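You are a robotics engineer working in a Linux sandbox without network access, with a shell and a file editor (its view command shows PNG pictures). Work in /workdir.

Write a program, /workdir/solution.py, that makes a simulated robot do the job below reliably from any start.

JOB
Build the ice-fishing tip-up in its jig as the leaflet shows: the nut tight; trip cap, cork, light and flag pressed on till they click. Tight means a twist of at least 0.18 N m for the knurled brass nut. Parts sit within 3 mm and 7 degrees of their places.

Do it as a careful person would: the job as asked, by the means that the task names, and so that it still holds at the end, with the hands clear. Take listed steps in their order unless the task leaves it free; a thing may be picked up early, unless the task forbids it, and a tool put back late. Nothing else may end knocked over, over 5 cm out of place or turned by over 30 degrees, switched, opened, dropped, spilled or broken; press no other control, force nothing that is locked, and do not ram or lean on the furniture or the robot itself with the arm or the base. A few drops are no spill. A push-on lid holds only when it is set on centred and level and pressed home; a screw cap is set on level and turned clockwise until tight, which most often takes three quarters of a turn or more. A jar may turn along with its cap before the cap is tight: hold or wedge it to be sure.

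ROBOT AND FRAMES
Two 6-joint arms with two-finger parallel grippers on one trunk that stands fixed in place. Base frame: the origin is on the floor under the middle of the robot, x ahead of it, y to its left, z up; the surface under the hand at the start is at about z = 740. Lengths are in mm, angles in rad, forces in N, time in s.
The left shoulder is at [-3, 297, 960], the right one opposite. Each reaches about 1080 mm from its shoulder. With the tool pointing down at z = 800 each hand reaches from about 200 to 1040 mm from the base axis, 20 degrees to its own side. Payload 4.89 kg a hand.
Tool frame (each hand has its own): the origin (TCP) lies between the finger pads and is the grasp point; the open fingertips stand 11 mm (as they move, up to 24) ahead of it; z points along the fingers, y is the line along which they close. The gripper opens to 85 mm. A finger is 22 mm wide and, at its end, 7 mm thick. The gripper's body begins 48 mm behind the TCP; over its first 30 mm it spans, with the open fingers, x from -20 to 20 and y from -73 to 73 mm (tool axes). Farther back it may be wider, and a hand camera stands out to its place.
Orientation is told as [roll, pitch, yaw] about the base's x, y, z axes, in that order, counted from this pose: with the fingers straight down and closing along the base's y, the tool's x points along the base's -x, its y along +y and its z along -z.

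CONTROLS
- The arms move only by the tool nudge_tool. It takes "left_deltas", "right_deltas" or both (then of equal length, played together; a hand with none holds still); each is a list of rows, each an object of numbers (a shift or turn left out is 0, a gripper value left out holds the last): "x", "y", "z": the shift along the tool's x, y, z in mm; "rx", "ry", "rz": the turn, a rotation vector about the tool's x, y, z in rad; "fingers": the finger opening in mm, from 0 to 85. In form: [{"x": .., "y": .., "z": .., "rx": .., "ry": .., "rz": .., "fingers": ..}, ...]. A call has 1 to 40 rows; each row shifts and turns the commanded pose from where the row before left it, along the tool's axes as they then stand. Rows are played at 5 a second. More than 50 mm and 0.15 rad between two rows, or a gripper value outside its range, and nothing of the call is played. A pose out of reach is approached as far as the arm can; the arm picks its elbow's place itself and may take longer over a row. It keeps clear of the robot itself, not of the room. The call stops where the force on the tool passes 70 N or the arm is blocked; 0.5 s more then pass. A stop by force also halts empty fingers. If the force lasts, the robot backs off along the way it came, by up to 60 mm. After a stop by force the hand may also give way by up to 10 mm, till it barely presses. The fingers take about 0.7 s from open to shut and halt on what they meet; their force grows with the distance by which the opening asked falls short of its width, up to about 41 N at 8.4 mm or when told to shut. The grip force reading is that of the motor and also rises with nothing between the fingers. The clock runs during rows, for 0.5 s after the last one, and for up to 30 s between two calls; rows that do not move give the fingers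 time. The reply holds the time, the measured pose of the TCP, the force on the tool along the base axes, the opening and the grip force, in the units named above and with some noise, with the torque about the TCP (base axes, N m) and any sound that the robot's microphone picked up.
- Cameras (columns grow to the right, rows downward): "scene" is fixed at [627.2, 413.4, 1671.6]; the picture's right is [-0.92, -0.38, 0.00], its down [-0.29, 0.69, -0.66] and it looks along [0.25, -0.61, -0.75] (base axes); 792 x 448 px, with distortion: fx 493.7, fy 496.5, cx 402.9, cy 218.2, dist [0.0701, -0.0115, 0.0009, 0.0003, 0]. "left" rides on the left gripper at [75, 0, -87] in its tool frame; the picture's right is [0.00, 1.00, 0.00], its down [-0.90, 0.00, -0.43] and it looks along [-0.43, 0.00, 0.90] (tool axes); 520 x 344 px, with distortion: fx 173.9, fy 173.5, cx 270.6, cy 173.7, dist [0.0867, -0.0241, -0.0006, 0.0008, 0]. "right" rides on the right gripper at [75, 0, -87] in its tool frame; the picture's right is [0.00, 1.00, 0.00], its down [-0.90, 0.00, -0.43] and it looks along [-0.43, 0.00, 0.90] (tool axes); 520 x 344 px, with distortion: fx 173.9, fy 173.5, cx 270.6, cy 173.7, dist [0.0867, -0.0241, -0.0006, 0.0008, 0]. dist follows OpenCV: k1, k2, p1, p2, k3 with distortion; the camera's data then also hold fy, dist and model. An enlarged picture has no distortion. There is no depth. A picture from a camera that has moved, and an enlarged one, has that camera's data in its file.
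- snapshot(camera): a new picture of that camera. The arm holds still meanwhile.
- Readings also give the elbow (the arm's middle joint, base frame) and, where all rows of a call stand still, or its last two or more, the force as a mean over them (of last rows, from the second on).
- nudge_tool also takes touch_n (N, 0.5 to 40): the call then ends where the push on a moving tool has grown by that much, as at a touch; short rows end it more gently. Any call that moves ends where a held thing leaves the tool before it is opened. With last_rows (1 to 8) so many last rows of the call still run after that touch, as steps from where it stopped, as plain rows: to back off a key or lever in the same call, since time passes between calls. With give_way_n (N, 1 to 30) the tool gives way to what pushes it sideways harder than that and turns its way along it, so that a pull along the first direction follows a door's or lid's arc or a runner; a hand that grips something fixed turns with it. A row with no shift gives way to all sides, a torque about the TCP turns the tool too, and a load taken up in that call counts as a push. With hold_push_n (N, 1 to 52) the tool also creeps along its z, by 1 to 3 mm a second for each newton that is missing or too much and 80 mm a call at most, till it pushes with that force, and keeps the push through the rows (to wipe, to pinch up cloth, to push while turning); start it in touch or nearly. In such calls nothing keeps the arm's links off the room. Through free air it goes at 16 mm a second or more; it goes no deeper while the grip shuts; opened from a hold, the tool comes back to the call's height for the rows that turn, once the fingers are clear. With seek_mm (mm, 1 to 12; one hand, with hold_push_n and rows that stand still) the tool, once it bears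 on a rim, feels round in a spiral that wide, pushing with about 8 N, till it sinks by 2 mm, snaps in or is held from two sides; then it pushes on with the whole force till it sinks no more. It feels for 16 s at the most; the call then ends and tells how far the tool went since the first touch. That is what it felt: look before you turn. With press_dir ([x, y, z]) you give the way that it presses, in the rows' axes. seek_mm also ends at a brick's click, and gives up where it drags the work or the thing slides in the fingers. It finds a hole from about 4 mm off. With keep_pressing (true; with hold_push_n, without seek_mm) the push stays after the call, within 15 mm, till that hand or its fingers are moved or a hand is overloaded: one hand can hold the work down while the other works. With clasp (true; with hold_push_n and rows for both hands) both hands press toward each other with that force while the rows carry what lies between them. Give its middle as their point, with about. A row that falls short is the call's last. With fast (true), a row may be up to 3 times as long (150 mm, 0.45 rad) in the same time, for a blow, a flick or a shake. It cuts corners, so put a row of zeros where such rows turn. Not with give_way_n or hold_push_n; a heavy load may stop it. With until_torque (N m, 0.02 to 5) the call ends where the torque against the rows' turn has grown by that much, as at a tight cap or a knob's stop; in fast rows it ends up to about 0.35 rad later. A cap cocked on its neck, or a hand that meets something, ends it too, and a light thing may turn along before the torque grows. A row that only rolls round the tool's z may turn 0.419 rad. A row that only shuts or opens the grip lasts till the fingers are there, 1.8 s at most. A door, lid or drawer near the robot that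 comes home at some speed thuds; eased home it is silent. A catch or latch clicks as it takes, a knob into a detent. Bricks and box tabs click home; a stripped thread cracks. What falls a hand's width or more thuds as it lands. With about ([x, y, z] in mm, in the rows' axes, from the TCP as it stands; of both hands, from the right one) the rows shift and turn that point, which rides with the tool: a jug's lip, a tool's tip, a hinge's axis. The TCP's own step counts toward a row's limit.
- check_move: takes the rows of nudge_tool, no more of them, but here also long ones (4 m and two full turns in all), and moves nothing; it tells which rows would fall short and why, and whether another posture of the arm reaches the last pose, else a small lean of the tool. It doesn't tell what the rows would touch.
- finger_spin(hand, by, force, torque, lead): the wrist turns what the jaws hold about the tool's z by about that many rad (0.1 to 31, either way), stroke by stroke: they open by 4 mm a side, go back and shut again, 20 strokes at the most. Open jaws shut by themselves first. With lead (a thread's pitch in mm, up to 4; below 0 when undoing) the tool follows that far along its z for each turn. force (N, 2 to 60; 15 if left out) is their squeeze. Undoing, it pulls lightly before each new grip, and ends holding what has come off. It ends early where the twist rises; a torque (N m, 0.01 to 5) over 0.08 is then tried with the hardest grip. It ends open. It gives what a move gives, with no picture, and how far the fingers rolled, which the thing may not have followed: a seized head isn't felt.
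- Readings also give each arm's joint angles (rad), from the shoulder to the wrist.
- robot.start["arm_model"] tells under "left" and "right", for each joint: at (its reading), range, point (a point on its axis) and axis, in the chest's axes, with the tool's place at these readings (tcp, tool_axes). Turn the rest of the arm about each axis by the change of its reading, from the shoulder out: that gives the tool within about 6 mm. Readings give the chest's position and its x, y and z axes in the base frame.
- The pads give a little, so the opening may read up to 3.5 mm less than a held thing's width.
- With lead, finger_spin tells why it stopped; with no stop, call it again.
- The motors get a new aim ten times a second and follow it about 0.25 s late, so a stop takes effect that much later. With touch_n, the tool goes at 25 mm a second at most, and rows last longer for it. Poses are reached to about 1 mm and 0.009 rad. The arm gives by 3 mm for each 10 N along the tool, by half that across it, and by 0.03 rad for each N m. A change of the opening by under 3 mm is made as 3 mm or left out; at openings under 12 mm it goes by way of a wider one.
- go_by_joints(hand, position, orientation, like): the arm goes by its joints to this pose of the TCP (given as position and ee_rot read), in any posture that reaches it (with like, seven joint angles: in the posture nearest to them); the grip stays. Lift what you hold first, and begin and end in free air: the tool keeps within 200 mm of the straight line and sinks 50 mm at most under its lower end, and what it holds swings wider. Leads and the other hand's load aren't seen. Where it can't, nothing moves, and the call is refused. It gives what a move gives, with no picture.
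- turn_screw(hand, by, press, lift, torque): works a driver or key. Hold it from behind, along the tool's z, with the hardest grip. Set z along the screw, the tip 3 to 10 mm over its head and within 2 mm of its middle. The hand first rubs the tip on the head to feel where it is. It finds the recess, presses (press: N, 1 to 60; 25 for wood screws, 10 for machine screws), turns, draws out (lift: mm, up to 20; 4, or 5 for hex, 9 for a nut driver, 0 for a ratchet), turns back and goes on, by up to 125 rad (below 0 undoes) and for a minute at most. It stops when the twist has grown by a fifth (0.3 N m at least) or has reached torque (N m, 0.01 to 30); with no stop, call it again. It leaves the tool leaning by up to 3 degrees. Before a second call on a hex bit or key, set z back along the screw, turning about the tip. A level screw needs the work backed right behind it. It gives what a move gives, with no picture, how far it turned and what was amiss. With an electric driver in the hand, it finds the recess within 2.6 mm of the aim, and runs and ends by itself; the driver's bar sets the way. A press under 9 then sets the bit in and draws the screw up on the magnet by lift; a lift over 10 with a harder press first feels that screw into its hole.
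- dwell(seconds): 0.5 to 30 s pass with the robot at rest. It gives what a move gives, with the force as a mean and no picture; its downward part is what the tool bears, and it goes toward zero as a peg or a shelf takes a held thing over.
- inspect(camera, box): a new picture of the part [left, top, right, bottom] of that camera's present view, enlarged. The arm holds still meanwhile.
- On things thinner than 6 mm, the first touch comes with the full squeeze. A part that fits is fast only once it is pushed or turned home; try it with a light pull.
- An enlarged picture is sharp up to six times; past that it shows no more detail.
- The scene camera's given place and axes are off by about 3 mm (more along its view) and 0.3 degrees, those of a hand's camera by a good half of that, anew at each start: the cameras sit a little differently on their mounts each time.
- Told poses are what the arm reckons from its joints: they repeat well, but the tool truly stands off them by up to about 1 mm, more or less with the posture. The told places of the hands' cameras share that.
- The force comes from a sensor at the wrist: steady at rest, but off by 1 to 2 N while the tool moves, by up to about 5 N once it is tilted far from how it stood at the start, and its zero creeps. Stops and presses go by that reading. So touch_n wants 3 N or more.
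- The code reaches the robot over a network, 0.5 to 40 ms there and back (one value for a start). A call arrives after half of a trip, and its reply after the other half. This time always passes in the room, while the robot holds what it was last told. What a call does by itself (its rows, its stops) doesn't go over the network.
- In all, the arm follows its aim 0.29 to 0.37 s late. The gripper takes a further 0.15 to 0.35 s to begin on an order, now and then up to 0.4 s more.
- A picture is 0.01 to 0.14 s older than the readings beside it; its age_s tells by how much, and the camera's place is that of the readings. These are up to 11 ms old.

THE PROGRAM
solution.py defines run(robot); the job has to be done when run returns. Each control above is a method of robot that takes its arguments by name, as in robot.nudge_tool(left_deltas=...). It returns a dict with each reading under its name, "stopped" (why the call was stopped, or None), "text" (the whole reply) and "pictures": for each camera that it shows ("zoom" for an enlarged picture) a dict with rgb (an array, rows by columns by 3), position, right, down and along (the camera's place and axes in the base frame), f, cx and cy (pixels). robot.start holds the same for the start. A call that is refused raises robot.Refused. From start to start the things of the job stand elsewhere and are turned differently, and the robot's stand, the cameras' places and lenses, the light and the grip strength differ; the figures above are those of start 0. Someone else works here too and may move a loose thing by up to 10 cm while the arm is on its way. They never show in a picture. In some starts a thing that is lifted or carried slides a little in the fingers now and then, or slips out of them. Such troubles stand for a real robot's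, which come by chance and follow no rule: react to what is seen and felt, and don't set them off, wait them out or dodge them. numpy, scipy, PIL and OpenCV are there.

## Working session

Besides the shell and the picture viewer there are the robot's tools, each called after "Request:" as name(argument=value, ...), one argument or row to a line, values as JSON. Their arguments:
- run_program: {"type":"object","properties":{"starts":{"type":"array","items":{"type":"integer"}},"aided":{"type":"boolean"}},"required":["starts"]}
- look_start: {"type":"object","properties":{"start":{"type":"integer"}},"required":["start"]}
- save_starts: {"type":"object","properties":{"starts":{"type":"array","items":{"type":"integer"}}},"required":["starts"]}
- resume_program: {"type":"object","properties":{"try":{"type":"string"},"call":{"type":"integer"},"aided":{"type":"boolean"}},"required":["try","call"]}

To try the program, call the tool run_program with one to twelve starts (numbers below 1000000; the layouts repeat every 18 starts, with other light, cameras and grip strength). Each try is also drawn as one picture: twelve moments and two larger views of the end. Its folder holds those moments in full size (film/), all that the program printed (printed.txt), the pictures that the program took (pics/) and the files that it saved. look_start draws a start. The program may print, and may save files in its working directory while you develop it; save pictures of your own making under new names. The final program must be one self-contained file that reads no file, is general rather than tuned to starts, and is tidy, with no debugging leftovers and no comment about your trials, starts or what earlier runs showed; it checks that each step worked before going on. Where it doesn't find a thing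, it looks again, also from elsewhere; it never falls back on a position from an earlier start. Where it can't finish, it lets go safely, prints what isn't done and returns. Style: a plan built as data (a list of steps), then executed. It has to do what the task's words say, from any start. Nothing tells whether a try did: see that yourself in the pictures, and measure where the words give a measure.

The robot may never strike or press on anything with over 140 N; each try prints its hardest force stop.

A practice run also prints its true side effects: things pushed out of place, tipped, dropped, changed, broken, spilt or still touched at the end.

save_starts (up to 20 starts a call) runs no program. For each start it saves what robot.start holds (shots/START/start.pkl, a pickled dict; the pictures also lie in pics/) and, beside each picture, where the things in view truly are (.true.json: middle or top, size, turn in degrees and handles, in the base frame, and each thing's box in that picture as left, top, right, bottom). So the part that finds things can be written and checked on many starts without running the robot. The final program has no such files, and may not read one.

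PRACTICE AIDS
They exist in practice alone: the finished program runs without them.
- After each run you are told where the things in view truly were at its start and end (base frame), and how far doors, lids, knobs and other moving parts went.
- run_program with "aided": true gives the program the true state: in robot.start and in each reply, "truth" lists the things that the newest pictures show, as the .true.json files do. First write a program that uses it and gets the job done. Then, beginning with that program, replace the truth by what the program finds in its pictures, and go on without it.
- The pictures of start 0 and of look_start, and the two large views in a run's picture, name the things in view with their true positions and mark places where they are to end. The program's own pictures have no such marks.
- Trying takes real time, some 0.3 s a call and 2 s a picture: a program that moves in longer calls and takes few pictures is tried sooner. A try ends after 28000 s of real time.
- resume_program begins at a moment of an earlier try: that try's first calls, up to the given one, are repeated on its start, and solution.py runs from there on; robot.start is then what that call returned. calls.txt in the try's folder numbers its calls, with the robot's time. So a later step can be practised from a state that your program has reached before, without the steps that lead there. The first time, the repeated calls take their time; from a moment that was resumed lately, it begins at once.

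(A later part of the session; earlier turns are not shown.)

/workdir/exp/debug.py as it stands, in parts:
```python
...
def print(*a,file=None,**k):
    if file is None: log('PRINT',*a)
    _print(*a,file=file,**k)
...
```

```bash
cd /workdir; cat src/60_grasp.py; cat exp/debug.py; cat tools/lg.sh tools/sum.sh tools/lib.py tools/ed.py
```

```text
# ---------------------------------------------------------------------------
# Grasps: one hold has to suit both the place where a part lies and the place where it goes.
# ---------------------------------------------------------------------------

HOVER = 60.0
ENTRY_GAP = 12.0
BITES = (16.0, 11.0, 7.5, 5.5, 4.0)
SLIDES = {slide: 0.09 * slide for slide in (0.0, 4.0, 7.0, 12.0, 20.0, 30.0, 42.0)}
DROPS = {0.0: 0.0, 2.0: 2.5, 4.0: 4.0}
LETTING_GO = 10.0
STEEPEST = 72.0
SLACK, EASY, HARD = 0.4, 7.0, 16.0


@dataclass(frozen=True)
class Transfer:
    """A way to move a part. It is let go slide mm above its goal; come and leave point away from the two ends."""
    cost: float
    grip: Grip
    held: np.ndarray
    opening: float = None
    come: np.ndarray = None
    goal: np.ndarray = None
    slide: float = None
    leave: np.ndarray = None

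    def tool_at(self, pose, back=0.0):
        """The tool's pose for taking the part from a pose, or that far before it."""
        tool = self.grip.squared(pose) @ inverse(self.held)
        return shift(*self.come * back) @ tool if back else tool


def strain(kinematics, tool):
    """Cost of a tool pose for its slant and for the arm's stretch; infinite out of reach."""
    joints = kinematics.joints(tool, spare=6)
    slant = angle_between(tool[:3, 2], -Z)
    if joints is None or slant > STEEPEST:
        return math.inf
    return (slant / 50) ** 3 + 2 * max(0, 0.7 - joints[2]) + 0.1 * abs(joints[5]) + 4 * max(0, abs(joints[5]) - 2.8)


def cramp(room):
    """Cost of having little room."""
    return math.inf if room < 0.8 else 0.08 * max(0, 7 - room) ** 2


def holds(part, pose, grips, upright_tool):
    """The grips, tool poses and own costs with which a part can be taken."""
    for grip in grips:
        frame = grip.squared(pose) @ grip.frame
        askew = abs(90 - angle_between(frame[:3, 1], Z))
        if askew > 32:
            continue
        lever = max(0, np.linalg.norm((frame[:3, 3] - carry(pose, part.shape.middle))[:2]) - 30)
        awkward = askew / 12 + lever / 60 + 0.6 * (grip.width < 7 or grip.width > 30) + 1.5 * (grip.width > 60)
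        awkward += 0 if grip.skew is None else 0.6 + 2 * np.linalg.norm(turn_of(grip.skew))
        plumb = math.degrees(math.atan2(-frame[2, 0], -frame[2, 2]))
        level = frame[2, 3] - TABLE - 1.0 - (grip.width / 2 + 16) * math.sin(math.radians(askew))
        bites = {min(bite, level / math.cos(math.radians(askew))) for bite in BITES}
        for tilt, bite, corner in itertools.product([0] if upright_tool else np.arange(-60, 61, 7.5), bites, (7, 0)):
            sine, cosine = math.sin(math.radians(tilt)), math.cos(math.radians(tilt))
            aside = corner * sine
            inset = (bite - (PAD_WIDTH / 2 - abs(aside)) * abs(sine)) / cosine
            if inset > 2.2 and (corner or abs(tilt) > 35):
                tool = frame @ turn(Y, plumb + tilt) @ shift(aside, 0, inset - fingertip(grip.width))
                for roll in (0, 180):
                    yield grip, tool @ turn(Z, roll), awkward + 8 / min(bite, 12) + 3 / min(inset, 6) - 1.15


class Planner:
    """Best-first search for a transfer; the costly checks of room are made last."""

    def __init__(self, bench, part, goal, step=None):
        self.bench, self.part = bench.but({part: None}), part
        self.goals, self.step, self.known = part.likes(goal, 30 if step else 15), step, {}
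        self.entry, self.socketed = step.entry if step else 20.0, False

    def way_out(self, tool, opening, pose, loaded):
        """Cost and direction of the best straight way between a tool pose at the part and free air."""
        fingers = fingers_shape(round(opening))
        ways = [(math.inf, None)]
        for extra, direction in [(0, Z)] + [(0.3, -tool[:3, 2])] * (not (loaded and self.socketed)):
            room = 8.0
            for distance in (HOVER, 10, 22, 38):
                there = shift(*direction * distance)
                room = min(room, self.bench.room(there @ tool, opening, room))
                if room > 0:
                    room = min(room, 2 * gap((fingers, there @ tool), (self.part.shape, pose), room))
                if room > 0 and loaded and distance > 30:
                    room = self.bench.room_for(self.part.shape, there @ pose, room)
                if room <= 0:
                    break
            ways.append((extra + cramp(room), direction))
            if ways[-1][0] < 0.3:
                break
        return min(ways, key=lambda way: way[0])

    def taking(self, transfer, pose):
        """The transfer with its way in, and the cost of that added."""
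        tool, width = transfer.tool_at(pose), transfer.grip.width
        best = replace(transfer, cost=math.inf)
        if transfer.grip.skew is not None and self.bench.room_for(self.part.shape, transfer.grip.squared(pose), 1) < -1:
            return best
        for extra, spare in zip((0, 0.8), (16, 9) if transfer.grip.skew is None else (30, 18)):
            room = 2 * gap((fingers_shape(round(width + spare)), tool), (self.part.shape, pose), 3.5)
            for opening in (width + spare, width):
                room = self.bench.room(tool, opening, room) if room > 0 else room
            cost = cramp(room)
            if transfer.cost + extra + cost < best.cost:
                way, come = self.way_out(tool, width + spare, pose, loaded=True)
                if (cost := transfer.cost + extra + max(cost, way)) < best.cost:
                    best = replace(transfer, cost=cost, opening=width + spare, come=come)
        return best

    def putting(self, transfer):
        """The transfer with its best goal, and the cost of that added. Holds that differ by a symmetry share it."""
        held = transfer.held
        key = transfer.grip.width, (np.round(held[:3, 0 if self.part.period else 2:] * 20) + 0.0).tobytes()
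            self.known[key] = self.best_release(transfer)
        cost, tool, slide, leave = self.known[key]
        return replace(transfer, cost=transfer.cost + cost, goal=tool @ held, slide=slide, leave=leave)

    def best_release(self, transfer):
        best = math.inf, UPRIGHT, None, None
        held, width = (self.part.shape, transfer.held), transfer.grip.width
        if gap((fingers_shape(round(width + 5)), UPRIGHT), held, 1) < 1 or gap((GRIPPER_BODY, UPRIGHT), held, 6) < 6:
            return best
        kinematics, tools = self.bench.kinematics, [goal @ inverse(transfer.held) for goal in self.goals]
        strains = [strain(kinematics, shift(z=self.entry + ENTRY_GAP) @ tool) for tool in tools]
        for i in np.argsort(strains):
            if strains[i] >= best[0] - SLACK:
                break
            for cost, slide, leave in self.releases(tools[i], transfer, best[0] - strains[i]):
                if strains[i] + cost < best[0]:
                    best = strains[i] + cost, tools[i], slide, leave
        return best

    def releases(self, tool, transfer, limit):
        """Cost, slide and way out for letting go at or above a tool pose."""
        width = transfer.grip.width
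        slides = DROPS if self.step is None else SLIDES if self.step.finish == "lay" else {0.0: 0.0}
        for slide, extra in slides.items():
            if extra >= limit or slide > max(0, self.entry - 15):
                return
            room = self.bench.room(shift(z=slide) @ tool, width + LETTING_GO, 7)
            for height in np.linspace(slide, self.entry + ENTRY_GAP, 4):
                if extra + cramp(room) < limit:
                    room = self.bench.room(shift(z=height) @ tool, width, room)
            if extra + cramp(room) < limit:
                way, leave = self.way_out(shift(z=slide) @ tool, width + LETTING_GO, tool @ transfer.held, loaded=False)
                cost = extra + max(way, cramp(room))
                limit = min(limit, cost)
                yield cost, slide, leave

    def search(self, pose, limit=HARD):
        """About the cheapest transfer from a pose, or None."""
        upright_tool = bool(self.step) and self.step.finish == "screw"
        self.socketed = pose[2, 2] > 0.9 and self.bench.room_for(self.part.shape, pose, 1) < -2.5
        ups = np.array([goal[2, :3] for goal in self.goals])
        grips, heap = [grip for grip in self.part.grips if grip.builds or not self.step], []
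        for grip, tool, cost in holds(self.part, pose, grips, upright_tool):
            held = inverse(tool) @ grip.squared(pose)
            slant = math.degrees(math.acos(min(1, (-ups @ held[2, :3]).max())))
            if slant < (5 if upright_tool else STEEPEST):
                cost += strain(self.bench.kinematics, tool)
                cost += 1.5 * sum(np.allclose(tool[:3, :3], failed[:3, :3], atol=0.3)
                                  and np.allclose(tool, failed, atol=12) for failed in self.bench.failures)
                heap.append((cost + (slant / 50) ** 3, len(heap), Transfer(cost, grip, held)))
        heapq.heapify(heap)
        while heap and heap[0][0] < limit:
            _, number, transfer = heapq.heappop(heap)
            if transfer.come is not None:
                return transfer
            if transfer.goal is None:
                transfer = self.putting(transfer)
                heapq.heappush(heap, (transfer.cost - SLACK / 2, number, transfer))
            else:
                transfer = self.taking(transfer, pose)
                heapq.heappush(heap, (transfer.cost - SLACK, number, transfer))
        return None


def free_spots(benches, part, rest):
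    """Poses for putting a part down within easy reach, with much room on all of the benches; best first."""
    bench, cell = benches[0], 4.0
    corner = bench.mat.min(axis=0) - 100

    def cells(points):
        return np.moveaxis(np.clip((points[..., :2] - corner) / cell, 0, 499).astype(int), -1, 0)

    free = np.zeros((500, 500), np.uint8)
    cv2.fillConvexPoly(free, cells(bench.mat)[::-1].T.astype(np.int32), 1)
    for shape, pose in (cover for b in benches for cover in b.but({part: None}).covers):
        for solid in shape.solids:
            cv2.fillConvexPoly(free, cells(outline_of(carry(pose @ solid.pose, solid.hull())))[::-1].T.astype(np.int32), 0)
    room = cv2.distanceTransform(free, cv2.DIST_L2, 5) * cell
    spots = grid_in(bench.mat, 15, TABLE)
    far = np.linalg.norm((spots - bench.kinematics.base)[:, :2], axis=1)
    remote = 0.2 * np.maximum(0, np.abs(far - 680) - 70) + 0.02 * np.linalg.norm(spots - bench.poses[part][:3, 3], axis=1)
    ranked = []
    for yaw in spaced(0, rest.period, 30):
        pose = turn(Z, yaw) @ part.laid(rest)
        least = room[tuple(cells(spots[:, None] + carry(pose, part.shape.cloud[::9])))].min(axis=1)
        merit = np.where(least > 14, np.minimum(least, 55) - remote, -np.inf)
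        for _ in range(2 if rest.period else 6):
            if merit[best := merit.argmax()] > -np.inf:
                ranked.append((merit[best], shift(*spots[best]) @ pose))
                merit[np.linalg.norm(spots - spots[best], axis=1) < 90] = -np.inf
    return [pose for _, pose in sorted(ranked, key=lambda entry: -entry[0])]


def foreseen(bench, step):
    """The bench with the steps before this one done."""
    for earlier in PLAN[:PLAN.index(step)]:
        bench = bench.but({earlier.part: earlier.goal(bench)})
    return bench


def building(bench, step):
    return Planner(bench, step.part, step.goal(bench), step)


def staging(bench, step, later):
    """A transfer that puts a part down where it is easy to build in on the later bench, or at least rights it a bit."""
    part, pose = step.part, bench.poses[step.part]
    onward, righting = building(later, step), []

    def wrongness(pose):
        """Degrees from upright, and a share of those by which its top points away from the arm."""
        lean = angle_between(pose[:3, 2], Z)
        away = angle_between(pose[:3, 2] * (1, 1, 0), (bench.kinematics.base - pose[:3, 3]) * (1, 1, 0))
        return lean + 0.2 * away * (15 < lean < 165)

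    def first_transfer(options):
        transfers = (Planner(bench, part, spot).search(pose) for _, spot in sorted(options, key=lambda option: option[0]))
        return next(filter(None, transfers), None)

    for rest in part.rests + part.leanings:
        if rest.lift or angle_between(rest.tipped[2, :3], pose[2, :3]) > 135 and not part.reversible:
            continue
        options = []
        for spot in free_spots([bench, later], part, rest):
            if rest in part.rests and (follow := onward.search(spot, EASY)):
                options.append((round(follow.cost), spot))
            elif wrongness(spot) < wrongness(pose) - 10:
                righting.append((round(wrongness(spot) / 10), spot))
        if transfer := first_transfer(options):
            return transfer
    return first_transfer(righting)
import pickle, time, re, traceback, os
np.set_printoptions(precision=2,suppress=True,linewidth=200)
LOG=open('log.txt','w'); T0=time.time(); TRUTH={}; NCALL=[0]; NPIC=[0]
NAMES={t.name:t for t in [JIG,HOLDER,RACK]+PARTS}
def log(*a): print(*a,file=LOG,flush=True)
_print=print
class Spy:
    def __init__(s,robot): s._r=robot; s.start=robot.start; s.Refused=robot.Refused
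    def __getattr__(s,n):
        f=getattr(s._r,n)
        def g(**k):
            r=f(**k); NCALL[0]+=1
            for t in r.get('truth') or []: TRUTH[t['name']]=t
            if n!='inspect':
                rows=k.get('right_deltas') or []
                opt={a:(np.round(b,2).tolist() if isinstance(b,list) else b) for a,b in k.items() if not a.endswith('deltas') and a!='hand'}
                extra=[l for l in r['text'].split('\n') if l and not l.startswith(('left_','right_','clock','chest','right joints','left joints'))]
                fi=rows[0].get('fingers') if rows else None
                ex=' '.join(extra).replace("the force on the tool changed by as much as was asked; the commanded pose now lies on the row's line, as far along as the tool got",'TOUCH').replace(' (right hand)','')
                log(f"  {NCALL[0]} {'' if n=='nudge_tool' else n} n{len(rows)}{'' if fi is None else ' f%.0f'%fi} {opt or ''} t={r['clock']:.0f} p={r['right_position']} F={r['right_force']} w={r['right_width']}", ex[:400])
            return r
        return g
def draw(v,S,P,im,col=(255,255,0),r=3):
    p,_=S.edges(carry(inverse(P),v.eye)); p=carry(P,p); p=p[v.sees(p)]
    for u in v.project(p): cv2.circle(im,tuple(int(round(a*4)) for a in u),r,col,-1,cv2.LINE_AA,2)
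SHAPES={id(t.shape):t for t in NAMES.values()}
LAST={}
def record(who,t,views,pose,out,axes=np.eye(3),note=''):
    shape=t.shape
    d=(carry(out,shape.middle)-carry(pose,shape.middle))@axes; a=np.degrees(turn_of(out@inverse(pose)))@axes
    tr=TRUTH.get(t.name); NPIC[0]+=1
    log(f"FIT {NPIC[0]} {who} {t.name.split()[-1]} moved {np.round(d,1)} {np.round(a,1)} edge {edge_support(views,shape,out):.2f}/{edge_support(views,shape,out,list(axes.T)):.2f} at {np.round(out[:3,3],1)}", '' if not tr or 'centre' not in tr else f"err {np.round(carry(out,shape.middle)-tr['centre'],1)}"+(f" yaw {heading(out[:3,0]):.1f}/{tr.get('yaw')}" if who in('seat','hole') and t.period else ''),note)
    if not views: return
    ims=[]
    for v in views[-3:]:
        im=v.rgb.copy(); draw(v,shape,out,im); ims.append(cv2.resize(im,(640,424),interpolation=cv2.INTER_AREA))
    cv2.imwrite(f'fit{NPIC[0]:03d}.jpg',np.hstack(ims)[:,:,::-1])
    pickle.dump(dict(name=t.name,who=who,pose=pose,out=out,axes=axes,views=[dict(jpg=cv2.imencode('.jpg',v.rgb,[1,97])[1],f=v.focal,c=v.centre,tool=v.tool,camera=v.camera,w=[w for w in range(90) if fingers_shape(w) is v.fingers[0]][0],covers=[(SHAPES[id(s)].name if id(s) in SHAPES else 'stand',p) for s,p in v.covers]) for v in views]),open(f'fit{NPIC[0]:03d}.pkl','wb'))
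def around(cls,name,before=None,after=None):
    f=getattr(cls,name)
    def g(self,*a,**k):
        memo=before(self,*a) if before else None
        try: r=f(self,*a,**k)
        except Trouble as e:
            if after and name=='follow_slide': after(self,memo,'FAILED',*a)
            raise
        if after: after(self,memo,r,*a)
        return r
    setattr(cls,name,g)
def say(name,show=lambda *a:''): return lambda b,*a: log(f'> {name}',show(b,*a),f'[{time.time()-T0:.0f}s]')
def tdesc(b,part,tr,*a):
    t=tr.tool_at(b.bench.poses[part]); u=tr.goal@inverse(tr.held)
    return f"{part.name} cost {tr.cost:.1f} w{tr.grip.width:.0f}{' skew' if tr.grip.skew is not None else ''} tilt {angle_between(t[:3,2],-Z):.0f}/{angle_between(u[:3,2],-Z):.0f} slide {tr.slide} goal {np.round(tr.goal[:3,3],1)}"
around(Handler,'take',say('take',tdesc)); around(Scout,'locate',say('locate',lambda b,t:t.name))
for n in ('enter','set_down','feel','wiggle','lay_anew','screw_anew','press_on_top','search','look_again','withdraw'): around(Builder,n,say(n))
around(Scout,'close_looks',None,lambda b,m,r,*a:LAST.update(views=r))
around(Handler,'hand_view',None,lambda b,m,r,*a:LAST.update(views=r))
around(Scout,'refined',None,lambda b,m,r,views,t,pose,w:record('confirm' if w>3 else 'hover',t,views if w>3 else views[-1:],pose,r))
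def held_after(who):
    def f(b,m,r):
        T=LAST['views'][0].tool; h=b.hold
        record(who,h.part,LAST['views'],T@m,T@h.held@(h.misread if who=='slide' else np.eye(4)),T[:3,:3],f"misread {np.round(T[:3,:3].T@carry(T@h.held@h.misread-T@h.held,h.part.shape.middle),1)} {r}" if who=='learn' else r or '')
    return f
around(Handler,'learn_hold',lambda b:b.hold.held,held_after('learn'))
around(Handler,'follow_slide',lambda b:b.hold.held@b.hold.misread,held_after('slide'))
def seat_after(b,m,r,st):
    vs=b.without(LAST['views'],st.part); record('seat',st.part,vs,m,m if r is None else r,note='NOT FOUND' if r is None else f'askew {is_askew(inverse(m)@r)} fastened {b.fastened}')
around(Builder,'find_on_seat',lambda b,st:st.goal(b.bench),seat_after)
around(Builder,'find_hole',lambda b,st:b.bench.poses[st.base],lambda b,m,r,st:st.base is ORANGE_STICK and record('hole',st.base,LAST['views'],m,b.bench.poses[st.base]))
def low_before(b,goal,*a):
    p=b.arm.pose@b.hold.held; return f"from {np.round(p[:3,3]-goal[:3,3],1)} lean {np.round(np.degrees(turn_of(p@inverse(goal))),1)}"
around(Handler,'lower',low_before,lambda b,m,r,goal,*a:log('   lower',np.round(a,1),m,'height %.1f'%b.height(goal)))
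def spot_after(b,m,r,thing,views,*a):
    P=b.bench.poses.get(thing); tr=TRUTH.get(thing.name)
    log('spot',thing.name,r,'' if P is None else f"q {quality(views,thing.shape,P):.2f} at {np.round(P[:3,3])} up {np.round(P[2,:3],1)} {'' if not tr else np.round(carry(P,thing.shape.middle)-tr['centre'],1)}",f'[{time.time()-T0:.0f}s]')
around(Scout,'spot',None,spot_after)
def save(b,work,st):
    pickle.dump(dict(call=NCALL[0],poses={t.name:p for t,p in b.bench.poses.items()},stands=b.bench.stands,mat=b.bench.mat,kin=b.bench.kinematics.__dict__,mount=b.arm.mount,aim=b.arm.aim,lens=b.arm.lens),open(f'state_{work.__name__}{PLAN.index(st)}.pkl','wb'))
    if work.__name__=='build': log('STEP',PLAN.index(st),st.part.name,'call',NCALL[0])
around(Builder,'persist',save)
def print(*a,file=None,**k):
    if file is None: log('PRINT',*a)
    _print(*a,file=file,**k)
_run=run
def run(robot):
    robot=Spy(robot)
    for t in robot.start.get('truth',[]): TRUTH[t['name']]=t
    _run(robot)
#!/bin/bash
grep -vE "^  [0-9]+  n[0-9]+( f[1-9][0-9]*)?  t=[0-9]+ p=\[[^]]*\] F=\[[^]]*\] w=[0-9.]+ *$" /workdir/runs/$1/log.txt | sed -E "s/'touch_n'/T/; s/  +/ /g" | cut -c1-${2:-300}
#!/bin/bash
# one-line summaries of a run's tries
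for d in /workdir/runs/$1_start*; do f=$d/log.txt
echo "$(basename $d): $(grep -c '^> take' $f) takes, feel $(grep -c '> feel' $f) wig $(grep -c '> wiggle' $f) anew $(grep -cE '> (lay_anew|screw_anew|press_on_top)' $f) notseat $(grep -c 'NOT FOUND' $f) thud $(grep -c thud $f) snaps $(grep snap $f | grep -oE "touch_n': [0-9]+" | cut -d' ' -f2 | xargs) $(grep -oE '\[[0-9]+s\]' $f | tail -1)"; done
import sys,pickle,glob,time,os
os.chdir('/workdir'); sys.path.insert(0,'tools')
for _f in sorted(glob.glob('src/*.py')): exec(compile(open(_f).read(),_f,'exec'))
np.set_printoptions(precision=2,suppress=True,linewidth=160)
from sheet import sheet
def load(k):
    return pickle.load(open(glob.glob(f'runs/00[89]_start{36+k}/data.pkl')[0],'rb'))
def mkview(e,mount=None): return View(e['pic'],e['tool'],CAMERA_MOUNT if mount is None else mount,fingers_shape(round(e['w'])))
def draw(v,S,P,im=None,col=(255,255,0),r=3):
    im=v.rgb.copy() if im is None else im
    p,_=S.edges(carry(inverse(P),v.eye)); p=carry(P,p); p=p[v.local(p)[:,2]>10]
    for u in v.project(p):
        if v.inside(u): cv2.circle(im,tuple(int(round(a*4)) for a in u),r,col,-1,cv2.LINE_AA,2)
    return im
ALL={t.name:t for t in [JIG,HOLDER,RACK,SHAFT,SPOOL,RED_WASHER,TUBE,PALE_STICK,ORANGE_STICK,STEEL_WASHER,NUT,CAP,CORK,LIGHT,FLAG]}
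ALL['tip-up leaflet']=ALL['carburetor leaflet']=STAND
REF=pickle.load(open('exp/ref.pkl','rb'))
def loadfit(run,n):
    F=pickle.load(open(f'runs/{run}/fit{n:03d}.pkl','rb')); vs=[]
    for e in F['views']:
        v=View(dict(rgb=cv2.imdecode(e['jpg'],1),f=e['f'],cx=e['c'][0]+.5,cy=e['c'][1]+.5),e['tool'],inverse(e['tool'])@e['camera'],fingers_shape(e['w']))
        v.covers=[((STAND if n=='stand' else ALL[n]).shape,p) for n,p in e['covers']]; vs.append(v)
    F['views']=vs; F['thing']=ALL[F['name']]; return F
def state(run,tag):
    S=pickle.load(open(f'runs/{run}/state_{tag}.pkl','rb')); K=Kinematics.__new__(Kinematics); K.__dict__.update(S['kin'])
    return Bench(K,{ALL[n]:p for n,p in S['poses'].items()},S['stands'],S['mat'])
COL=dict(black=(0,0,0),brass=(200,160,0),green=(0,220,0),orange=(255,120,30),pale=(230,210,150),paper=(235,235,235),red=(230,0,0),steel=(150,160,180),umber=(90,60,30),white=(255,255,255),wood=(160,80,30))
def topmap(B,sc=.62,title=''):
    im=np.full((int(1150*sc),int(900*sc),3),90,np.uint8)
    px=lambda p:np.int32(np.column_stack([(p[:,0]-380)*sc,(330-p[:,1])*sc]))
    cv2.fillConvexPoly(im,px(B.mat),(110,150,125))
    for S,P in sorted(B.covers,key=lambda c:-c[0].radius):
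        for s in S.solids:
            o=px(outline_of(carry(P@s.pose,s.hull()))); cv2.fillConvexPoly(im,o,COL.get(s.colour,(60,100,60))); cv2.polylines(im,[o],True,(60,60,60))
    for r in (800,920,1000): cv2.circle(im,tuple(px(B.kinematics.base[None])[0].tolist()),int(r*sc),(0,0,255))
    cv2.putText(im,title,(8,30),0,1,(255,255,0),2); return im
def sub(f,a,b):
    import glob
    f=glob.glob('/workdir/src/'+f+'*')[0] if not f.endswith('.py') else f
    s=open(f).read(); assert s.count(a)==1,(f,a,s.count(a)); open(f,'w').write(s.replace(a,b))
```

```bash
cd /workdir; bash tools/lg.sh 018_start5 230 | awk '/^STEP 6/,0' | head -120
```

```text
STEP 6 steel top washer call 193
> locate steel top washer [568s]
FIT 31 confirm washer moved [ 0.5 -1.2 0.1] [ 0.1 -0. 0. ] edge 0.96/0.86 at [870.6 64.6 752.9] err [ 0.5 -0.4 -1.2] 
> take steel top washer cost 3.8 w22 tilt 23/22 slide 12.0 goal [ 890.3 -235.5 871. ] [579s]
FIT 32 hover washer moved [-0.1 -0. 0.1] [0.1 0. 0. ] edge 0.98/0.93 at [870.5 64.5 752.9] err [ 0.4 -0.5 -1.2] 
 201 n11 {T: 7.0} t=444 p=[870.6, 60.0, 775.7] F=[0.1, 1.1, 0.1] w=38.0 
 202 n1 f0 t=445 p=[870.6, 59.9, 775.7] F=[0.1, 0.7, 0.1] w=22.1 
FIT 33 learn washer moved [-0.2 0.2 -0.1] [ 0. 0.1 -0. ] edge 0.84/0.81 at [870.4 64.7 753.1] err [ 0.4 -0.3 -1. ] misread [-0.6 0. -0.1] None
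> enter [588s]
FIT 34 slide washer moved [-2.9 -0.1 4.8] [-0. -2.6 0. ] edge 0.93/0.83 at [ 895.7 -236.4 913. ] err [ 5.7 -0.3 -4.1] 
 208 n13 {T: 5.0} t=456 p=[883.0, -235.6, 926.1] F=[-0.4, -0.4, 1.8] w=22.1 stopped in row 13: TOUCH
 lower [25] from [-0.1 0. 37.4] lean [0.1 0.1 0.2] height 28.7
 209 n6 {T: 8.0} t=457 p=[883.1, -235.2, 925.1] F=[-0.1, -0.3, 1.5] w=22.1 stopped in row 4: TOUCH
 lower [12. 8. 3.] from [ 0.8 -0. 28.7] lean [0. 0.2 0.2] height 27.8
> wiggle [600s]
 210 n40 {'hold_push_n': 5.0, 'press_dir': [0.34, 0.0, 0.94], 'until_torque': 0.4} t=466 p=[883.1, -235.1, 924.0] F=[0.1, -0.7, 5.2] w=22.1 
 211 n5 {T: 8.0} t=467 p=[883.1, -235.2, 922.4] F=[0.5, -0.6, 1.2] w=22.1 stopped in row 4: TOUCH
 lower [12. 8. 3.] from [ 1. 0.4 26.6] lean [ 0.1 -0. -0.2] height 25.1
> wiggle [614s]
 212 n40 {'hold_push_n': 5.0, 'press_dir': [0.34, 0.0, 0.94], 'until_torque': 0.4} t=476 p=[883.5, -235.0, 922.3] F=[0.3, -0.6, 5.9] w=22.1 
 213 n5 {T: 8.0} t=477 p=[883.4, -235.2, 921.7] F=[0.0, -0.4, 1.7] w=22.1 stopped in row 4: TOUCH
 lower [12. 8. 3.] from [ 1.4 0.5 24.9] lean [-0.2 -0.2 0.3] height 24.3
 215 n5 {T: 10.0} t=482 p=[882.6, -235.6, 982.2] F=[0.1, -0.6, 0.1] w=32.3 
FIT 35 seat washer moved [ 0.1 -0.2 -1.5] [ 0. 0. -0.] edge 0.62/0.46 at [ 890.4 -235.7 869.5] err [21.3 -5.7 -1.6] askew False fastened False
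STEP 7 knurled brass nut call 220
> locate knurled brass nut [638s]
FIT 36 confirm nut moved [ 0. -1.2 0. ] [0. 0. 0.] edge 0.83/0.72 at [ 986.5 -568.9 739.5] err [ 0.4 -0.9 -0.6] 
> take knurled brass nut cost 0.1 w28 tilt 15/15 slide 0.0 goal [ 802.5 -505.3 740. ] [644s]
FIT 37 hover nut moved [0. 0.1 0. ] [ 0. -0. 0.] edge 0.79/0.45 at [ 986.5 -568.8 739.5] err [ 0.4 -0.8 -0.6] 
 228 n11 {T: 7.0} t=509 p=[984.9, -568.1, 766.2] F=[0.0, -0.4, 0.9] w=44.3 
 229 n1 f0 t=511 p=[984.9, -568.0, 766.1] F=[0.3, -0.1, 0.8] w=27.5 
> set_down [653s]
 232 n6 {T: 5.0} t=518 p=[800.8, -504.5, 776.8] F=[0.0, -0.5, 0.1] w=27.5 
 lower [10] from [-0.1 0.2 32.4] lean [-0.2 0.3 0. ] height 10.2
 233 n17 {T: 3.5} t=522 p=[801.7, -504.8, 766.2] F=[-0.2, -0.1, 1.2] w=27.5 stopped in row 15: TOUCH
 lower [-6. 3.5] from [-0.1 0.3 10.2] lean [-0.2 0.3 0. ] height -0.4
 235 n5 {T: 10.0} t=526 p=[801.1, -504.9, 826.1] F=[0.0, -0.4, -0.1] w=37.6 
> locate knurled brass nut [662s]
FIT 38 confirm nut moved [ 0.3 -0.2 -0.5] [ 0.1 0. -0. ] edge 0.78/0.67 at [ 802.8 -505.5 739.5] err [-0.3 -0.5 -0.6] 
> take knurled brass nut cost 1.0 w28 tilt 0/0 slide 0.0 goal [ 890.2 -235.7 875. ] [666s]
FIT 39 hover nut moved [0.1 0. 0. ] [ 0.1 0. -0. ] edge 0.83/0.73 at [ 802.9 -505.4 739.5] err [-0.1 -0.5 -0.6] 
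 244 n11 {T: 7.0} t=540 p=[803.1, -506.0, 765.8] F=[0.3, 0.6, 0.2] w=44.3 
 247 n1 f0 t=543 p=[802.8, -505.2, 766.7] F=[0.2, 0.7, -0.1] w=27.5 
FIT 40 learn nut moved [-0. -0. 0.] [-0. 0.1 0. ] edge 0.78/0.66 at [ 803. -505.1 739.5] err [-0.1 -1.1 -0.6] misread [-1.2 -0. 1.5] None
> enter [674s]
FIT 41 slide nut moved [-0.3 -0. 0.8] [-0. 0.8 0. ] edge 0.93/0.86 at [ 891.6 -234.7 913.6] err [ 1.6 -0.8 -2.6] 
 253 n12 {T: 5.0} t=552 p=[889.9, -235.4, 924.7] F=[0.0, 0.2, -0.1] w=27.5 
 lower [21] from [ 0.1 -0.4 32.8] lean [0. 0.1 0.2] height 21.7
 254 n22 {T: 4} t=557 p=[889.8, -235.4, 909.2] F=[-0.4, 0.4, 0.4] w=27.5 stopped in row 19: TOUCH
 lower [0 4] from [ 0.6 0.5 21.7] lean [0. 0.1 0.2] height 6.2
 257 finger_spin n0 {'by': 20, 'force': 20, 'torque': 0.3, 'lead': 1.25} t=626 p=[889.8, -235.5, 904.5] F=[-0.1, -0.2, 0.1] w=41.6 fingers rolled: 18.5 strokes: 7
 261 finger_spin n0 {'by': 20, 'force': 20, 'torque': 0.3, 'lead': 1.25} t=701 p=[889.5, -235.0, 900.7] F=[0.1, 0.0, -0.5] w=41.6 fingers rolled: 18.5 strokes: 7
 265 finger_spin n0 {'by': 20, 'force': 20, 'torque': 0.3, 'lead': 1.25} t=723 p=[890.0, -235.8, 901.7] F=[0.3, 0.6, 0.0] w=41.6 fingers rolled: 0.489 strokes: 2 stopped: the twist at the wrist rose to the torque asked for
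 266 n5 {T: 10.0} t=726 p=[889.9, -235.8, 961.4] F=[-0.3, 0.2, -1.0] w=41.6 
FIT 42 seat nut moved [ 0.1 0.2 -1.1] [-0. 0.1 0. ] edge 0.90/0.80 at [ 890.3 -235.4 873.9] err [ 0.2 -0.4 -1.2] askew False fastened True
STEP 8 black trip cap call 271
> locate black trip cap [871s]
FIT 43 confirm cap moved [ 0.2 -0.6 -0.8] [-0.1 0. -0.6] edge 0.85/0.79 at [ 707.9 -596.8 739.5] err [-0.1 -0.7 -0.6] 
> take black trip cap cost 1.2 w16 tilt 8/8 slide 0.0 goal [ 890.3 -235.5 894.5] [878s]
FIT 44 hover cap moved [ 0. -0. 0.] [-0.1 0.1 -0.4] edge 0.84/0.71 at [ 707.9 -596.8 739.5] err [-0.1 -0.8 -0.6] 
 279 n11 {T: 7.0} t=759 p=[707.4, -597.6, 764.8] F=[-0.3, 0.3, 0.2] w=31.9 
 281 n1 f0 t=762 p=[706.5, -597.1, 766.0] F=[-0.2, 0.1, 0.1] w=16.0 
FIT 45 learn cap moved [ 0.1 -0.2 0.1] [-0. -0. -0.2] edge 0.83/0.80 at [ 707.6 -596.6 739.4] err [ 0.7 -0.6 -0.7] misread [-1.3 0. 2.2] None
> enter [885s]
FIT 46 slide cap moved [-1. 0.1 1.4] [ 0. 0.6 -0.1] edge 0.84/0.79 at [ 894. -236.2 912.5] err [ 2.3 -1.3 -3.6] 
 287 n13 {T: 5.0} t=773 p=[888.8, -235.0, 923.2] F=[-0.2, 0.1, 0.3] w=16.0 
 lower [1] from [ 0.4 -0.3 13.2] lean [-0.1 0.2 0.1] height 0.9
 288 n22 {T: 14.0} t=776 p=[889.3, -234.9, 920.6] F=[-0.8, 0.2, 1.8] w=16.0 heard: snap stopped in row 12: TOUCH
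 lower [-21.1 14. ] from [ 1. -0.4 0.9] lean [-0.3 0.2 0.1] height -1.7
 290 n5 {T: 10.0} t=780 p=[889.0, -234.9, 980.7] F=[-0.5, -0.3, -0.6] w=26.0 
FIT 47 seat cap moved [-0. 0.1 -0.4] [-0.1 -0.1 0.7] edge 0.88/0.85 at [ 890.3 -235.5 894.1] err [ 0.2 -0.4 -1.1] yaw 0.7/-180.0 askew False fastened True
STEP 9 hook cork call 295
FIT 48 hole stick moved [ 0.4 0.3 -0. ] [0.1 0. 0.1] edge 0.83/0.73 at [ 890.4 -235.3 850.6] err [ 0.4 -0.2 -0.6] yaw -179.8/-180.0 
> locate hook cork [909s]
FIT 49 confirm cork moved [ 0.3 -0.6 -0.6] [0. 0. 0.2] edge 0.86/0.73 at [ 711.2 -393.3 747.6] err [-0. -0.5 -0.1] 
> take hook cork cost 3.5 w20 tilt 53/33 slide 0.0 goal [ 952.4 -235.1 856.4] [915s]
FIT 50 hover cork moved [0.1 0.1 0.1] [0. 0. 0.] edge 0.86/0.55 at [ 711.4 -393.2 747.7] err [ 0.1 -0.4 -0.1] 
 308 n11 {T: 7.0} t=819 p=[692.4, -357.4, 764.7] F=[0.3, -2.7, 1.8] w=35.9 
 311 n1 f0 t=822 p=[692.1, -356.2, 765.7] F=[0.2, -2.8, 1.9] w=20.4 
FIT 51 learn cork moved [ 0.2 -0.1 0.1] [ 0. 0. -0.] edge 0.78/0.76 at [ 711.5 -393.3 747.7] err [ 0.3 -0.5 -0.1] misread [-0.2 -0. 0.3] None
> enter [929s]
FIT 52 slide cork moved [-0.4 -0. 0.7] [-0. -0.8 0. ] edge 0.84/0.81 at [ 953.4 -234.8 881.9] err [ 1.2 -0.6 -1.2] 
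 318 n13 {T: 5.0} t=840 p=[937.0, -234.7, 906.4] F=[1.4, 0.0, 3.0] w=20.4 
 lower [6] from [ 0.2 0.2 18.5] lean [-0.2 -0.1 -0. ] height 6.4
 319 n22 {T: 14.0} t=845 p=[938.0, -234.9, 892.6] F=[3.6, 0.1, 13.2] w=20.4 
 lower [-15.6 14. ] from [ 0.3 -0.3 6.4] lean [-0.2 -0.3 0. ] height -7.2
 321 n5 {T: 10.0} t=851 p=[937.1, -234.9, 944.5] F=[-0.2, -0.9, 0.6] w=29.6 
FIT 53 seat cork moved [-0.8 -0.8 0.2] [ 0.3 -0.1 0. ] edge 0.87/0.73 at [ 951.6 -235.8 856.6] err [ 0.7 -0.7 -1.5] askew False fastened False
> press_on_top [960s]
 327 n1 f0 t=859 p=[933.2, -219.2, 964.5] F=[-0.3, -1.4, 0.5] w=0.0 
 329 n10 {T: 5.0} t=865 p=[949.4, -235.7, 913.0] F=[0.8, 0.6, 4.3] w=0.0 
 330 n39 {T: 40} t=873 p=[952.8, -235.5, 909.4] F=[-2.4, 1.6, 8.1] w=0.0 heard: snap stopped in row 35: TOUCH
FIT 54 seat cork moved [ 0.4 -0.8 -0.4] [ 0.2 0.1 -0. ] edge 0.83/0.68 at [ 952.8 -235.8 856. ] err [-0.1 -0.7 -1.1] askew False fastened True
STEP 10 green strike light call 336
FIT 55 hole stick moved [ 0.6 -0.6 0. ] [ 0. -0. -0.2] edge 0.91/0.82 at [ 891. -236. 850.6] err [ 0. -0.9 -0.5] yaw -180.0/180.0 
> locate green strike light [986s]
FIT 56 confirm light moved [-0.1 -0.9 0.1] [-0. -0. 0.1] edge 0.84/0.77 at [ 789.3 -585.5 748.9] err [-0.2 -0.5 -0.5] 
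> take green strike light cost 1.4 w49 tilt 1/1 slide 0.0 goal [ 804.8 -503. 749.3] [992s]
FIT 57 hover light moved [-0. 0.1 0.1] [-0. -0. -0.] edge 0.85/0.81 at [ 789.3 -585.4 749. ] err [-0.2 -0.5 -0.4] 
 348 n11 {T: 7.0} t=905 p=[802.5, -606.3, 762.2] F=[-0.4, 0.2, 0.2] w=65.1 
 351 n1 f0 t=909 p=[801.5, -606.8, 762.4] F=[-0.2, 0.3, -0.1] w=48.7 
> set_down [999s]
 354 n6 {T: 5.0} t=915 p=[787.3, -520.4, 772.1] F=[0.3, 0.2, -0.1] w=48.7 
 lower [10] from [-0.1 -0.2 32.8] lean [-0.1 -0.1 0.2] height 9.4
 355 n16 {T: 3.5} t=918 p=[786.5, -520.0, 762.5] F=[0.1, 0.3, 0.9] w=48.7 stopped in row 13: TOUCH
 lower [-6. 3.5] from [ 0.3 -0.2 9.4] lean [ 0. -0. 0.2] height -0.2
 357 n5 {T: 10.0} t=923 p=[786.8, -520.5, 822.3] F=[-0.2, 0.4, -0.8] w=59.6 
> locate green strike light [1005s]
FIT 58 confirm light moved [-0.4 0.2 -0.3] [ 0. -0. 0.4] edge 0.79/0.68 at [ 804.3 -502.6 749.1] err [ 0.1 -0.1 -0.3] 
> take green strike light cost 3.9 w18 tilt 60/31 slide 0.0 goal [ 996. -235.9 856.4] [1008s]
FIT 59 hover light moved [ 0.1 -0.1 -0.2] [-0. 0. -0.] edge 0.76/0.60 at [ 804.4 -502.8 748.8] err [ 0.2 -0.2 -0.6] 
 366 n11 {T: 7.0} t=938 p=[772.7, -535.1, 764.7] F=[0.2, -0.9, 0.2] w=34.4 
 367 n1 f0 t=940 p=[772.7, -535.1, 764.6] F=[0.3, -1.0, 0.5] w=17.6 
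FIT 60 learn light moved [-0.1 0. -0.2] [-0.1 0. 0.1] edge 0.69/0.55 at [ 804.3 -503. 748.8] err [ 0.1 -0.5 -0.6] misread [ 0.2 0. -0.4] None
> enter [1015s]
FIT 61 slide light moved [ 0.7 -0. 1.7] [-0.1 -0.6 0. ] edge 0.76/0.63 at [ 995.8 -235.7 881.6] err [ 0.2 -0.5 -0.9] 
 373 n12 {T: 5.0} t=954 p=[979.0, -236.4, 909.8] F=[-0.2, -0.7, 1.1] w=17.2 
 lower [6] from [-0.2 -0. 17.8] lean [ 0.3 -0. 0.1] height 6.7
 374 n22 {T: 14.0} t=959 p=[979.4, -235.7, 893.0] F=[0.5, -0.1, 9.5] w=17.2 
 lower [-15.3 14. ] from [-0.4 -0.8 6.7] lean [ 0.4 -0. 0.1] height -10.0
```

```bash
cd /workdir; python -c "
import cv2,numpy as np
ims=[cv2.imread(f) for f in ['runs/018_start5/fit033.jpg','runs/018_start5/fit034.jpg','runs/018_start14/fit041.jpg','runs/018_start14/fit042.jpg']]
cv2.imwrite('pics/a.png',np.vstack([np.hstack(ims[:2]),np.hstack(ims[2:])]))
print([i.shape for i in ims])"
```

```text
[(424, 640, 3), (424, 640, 3), (424, 640, 3), (424, 640, 3)]
```

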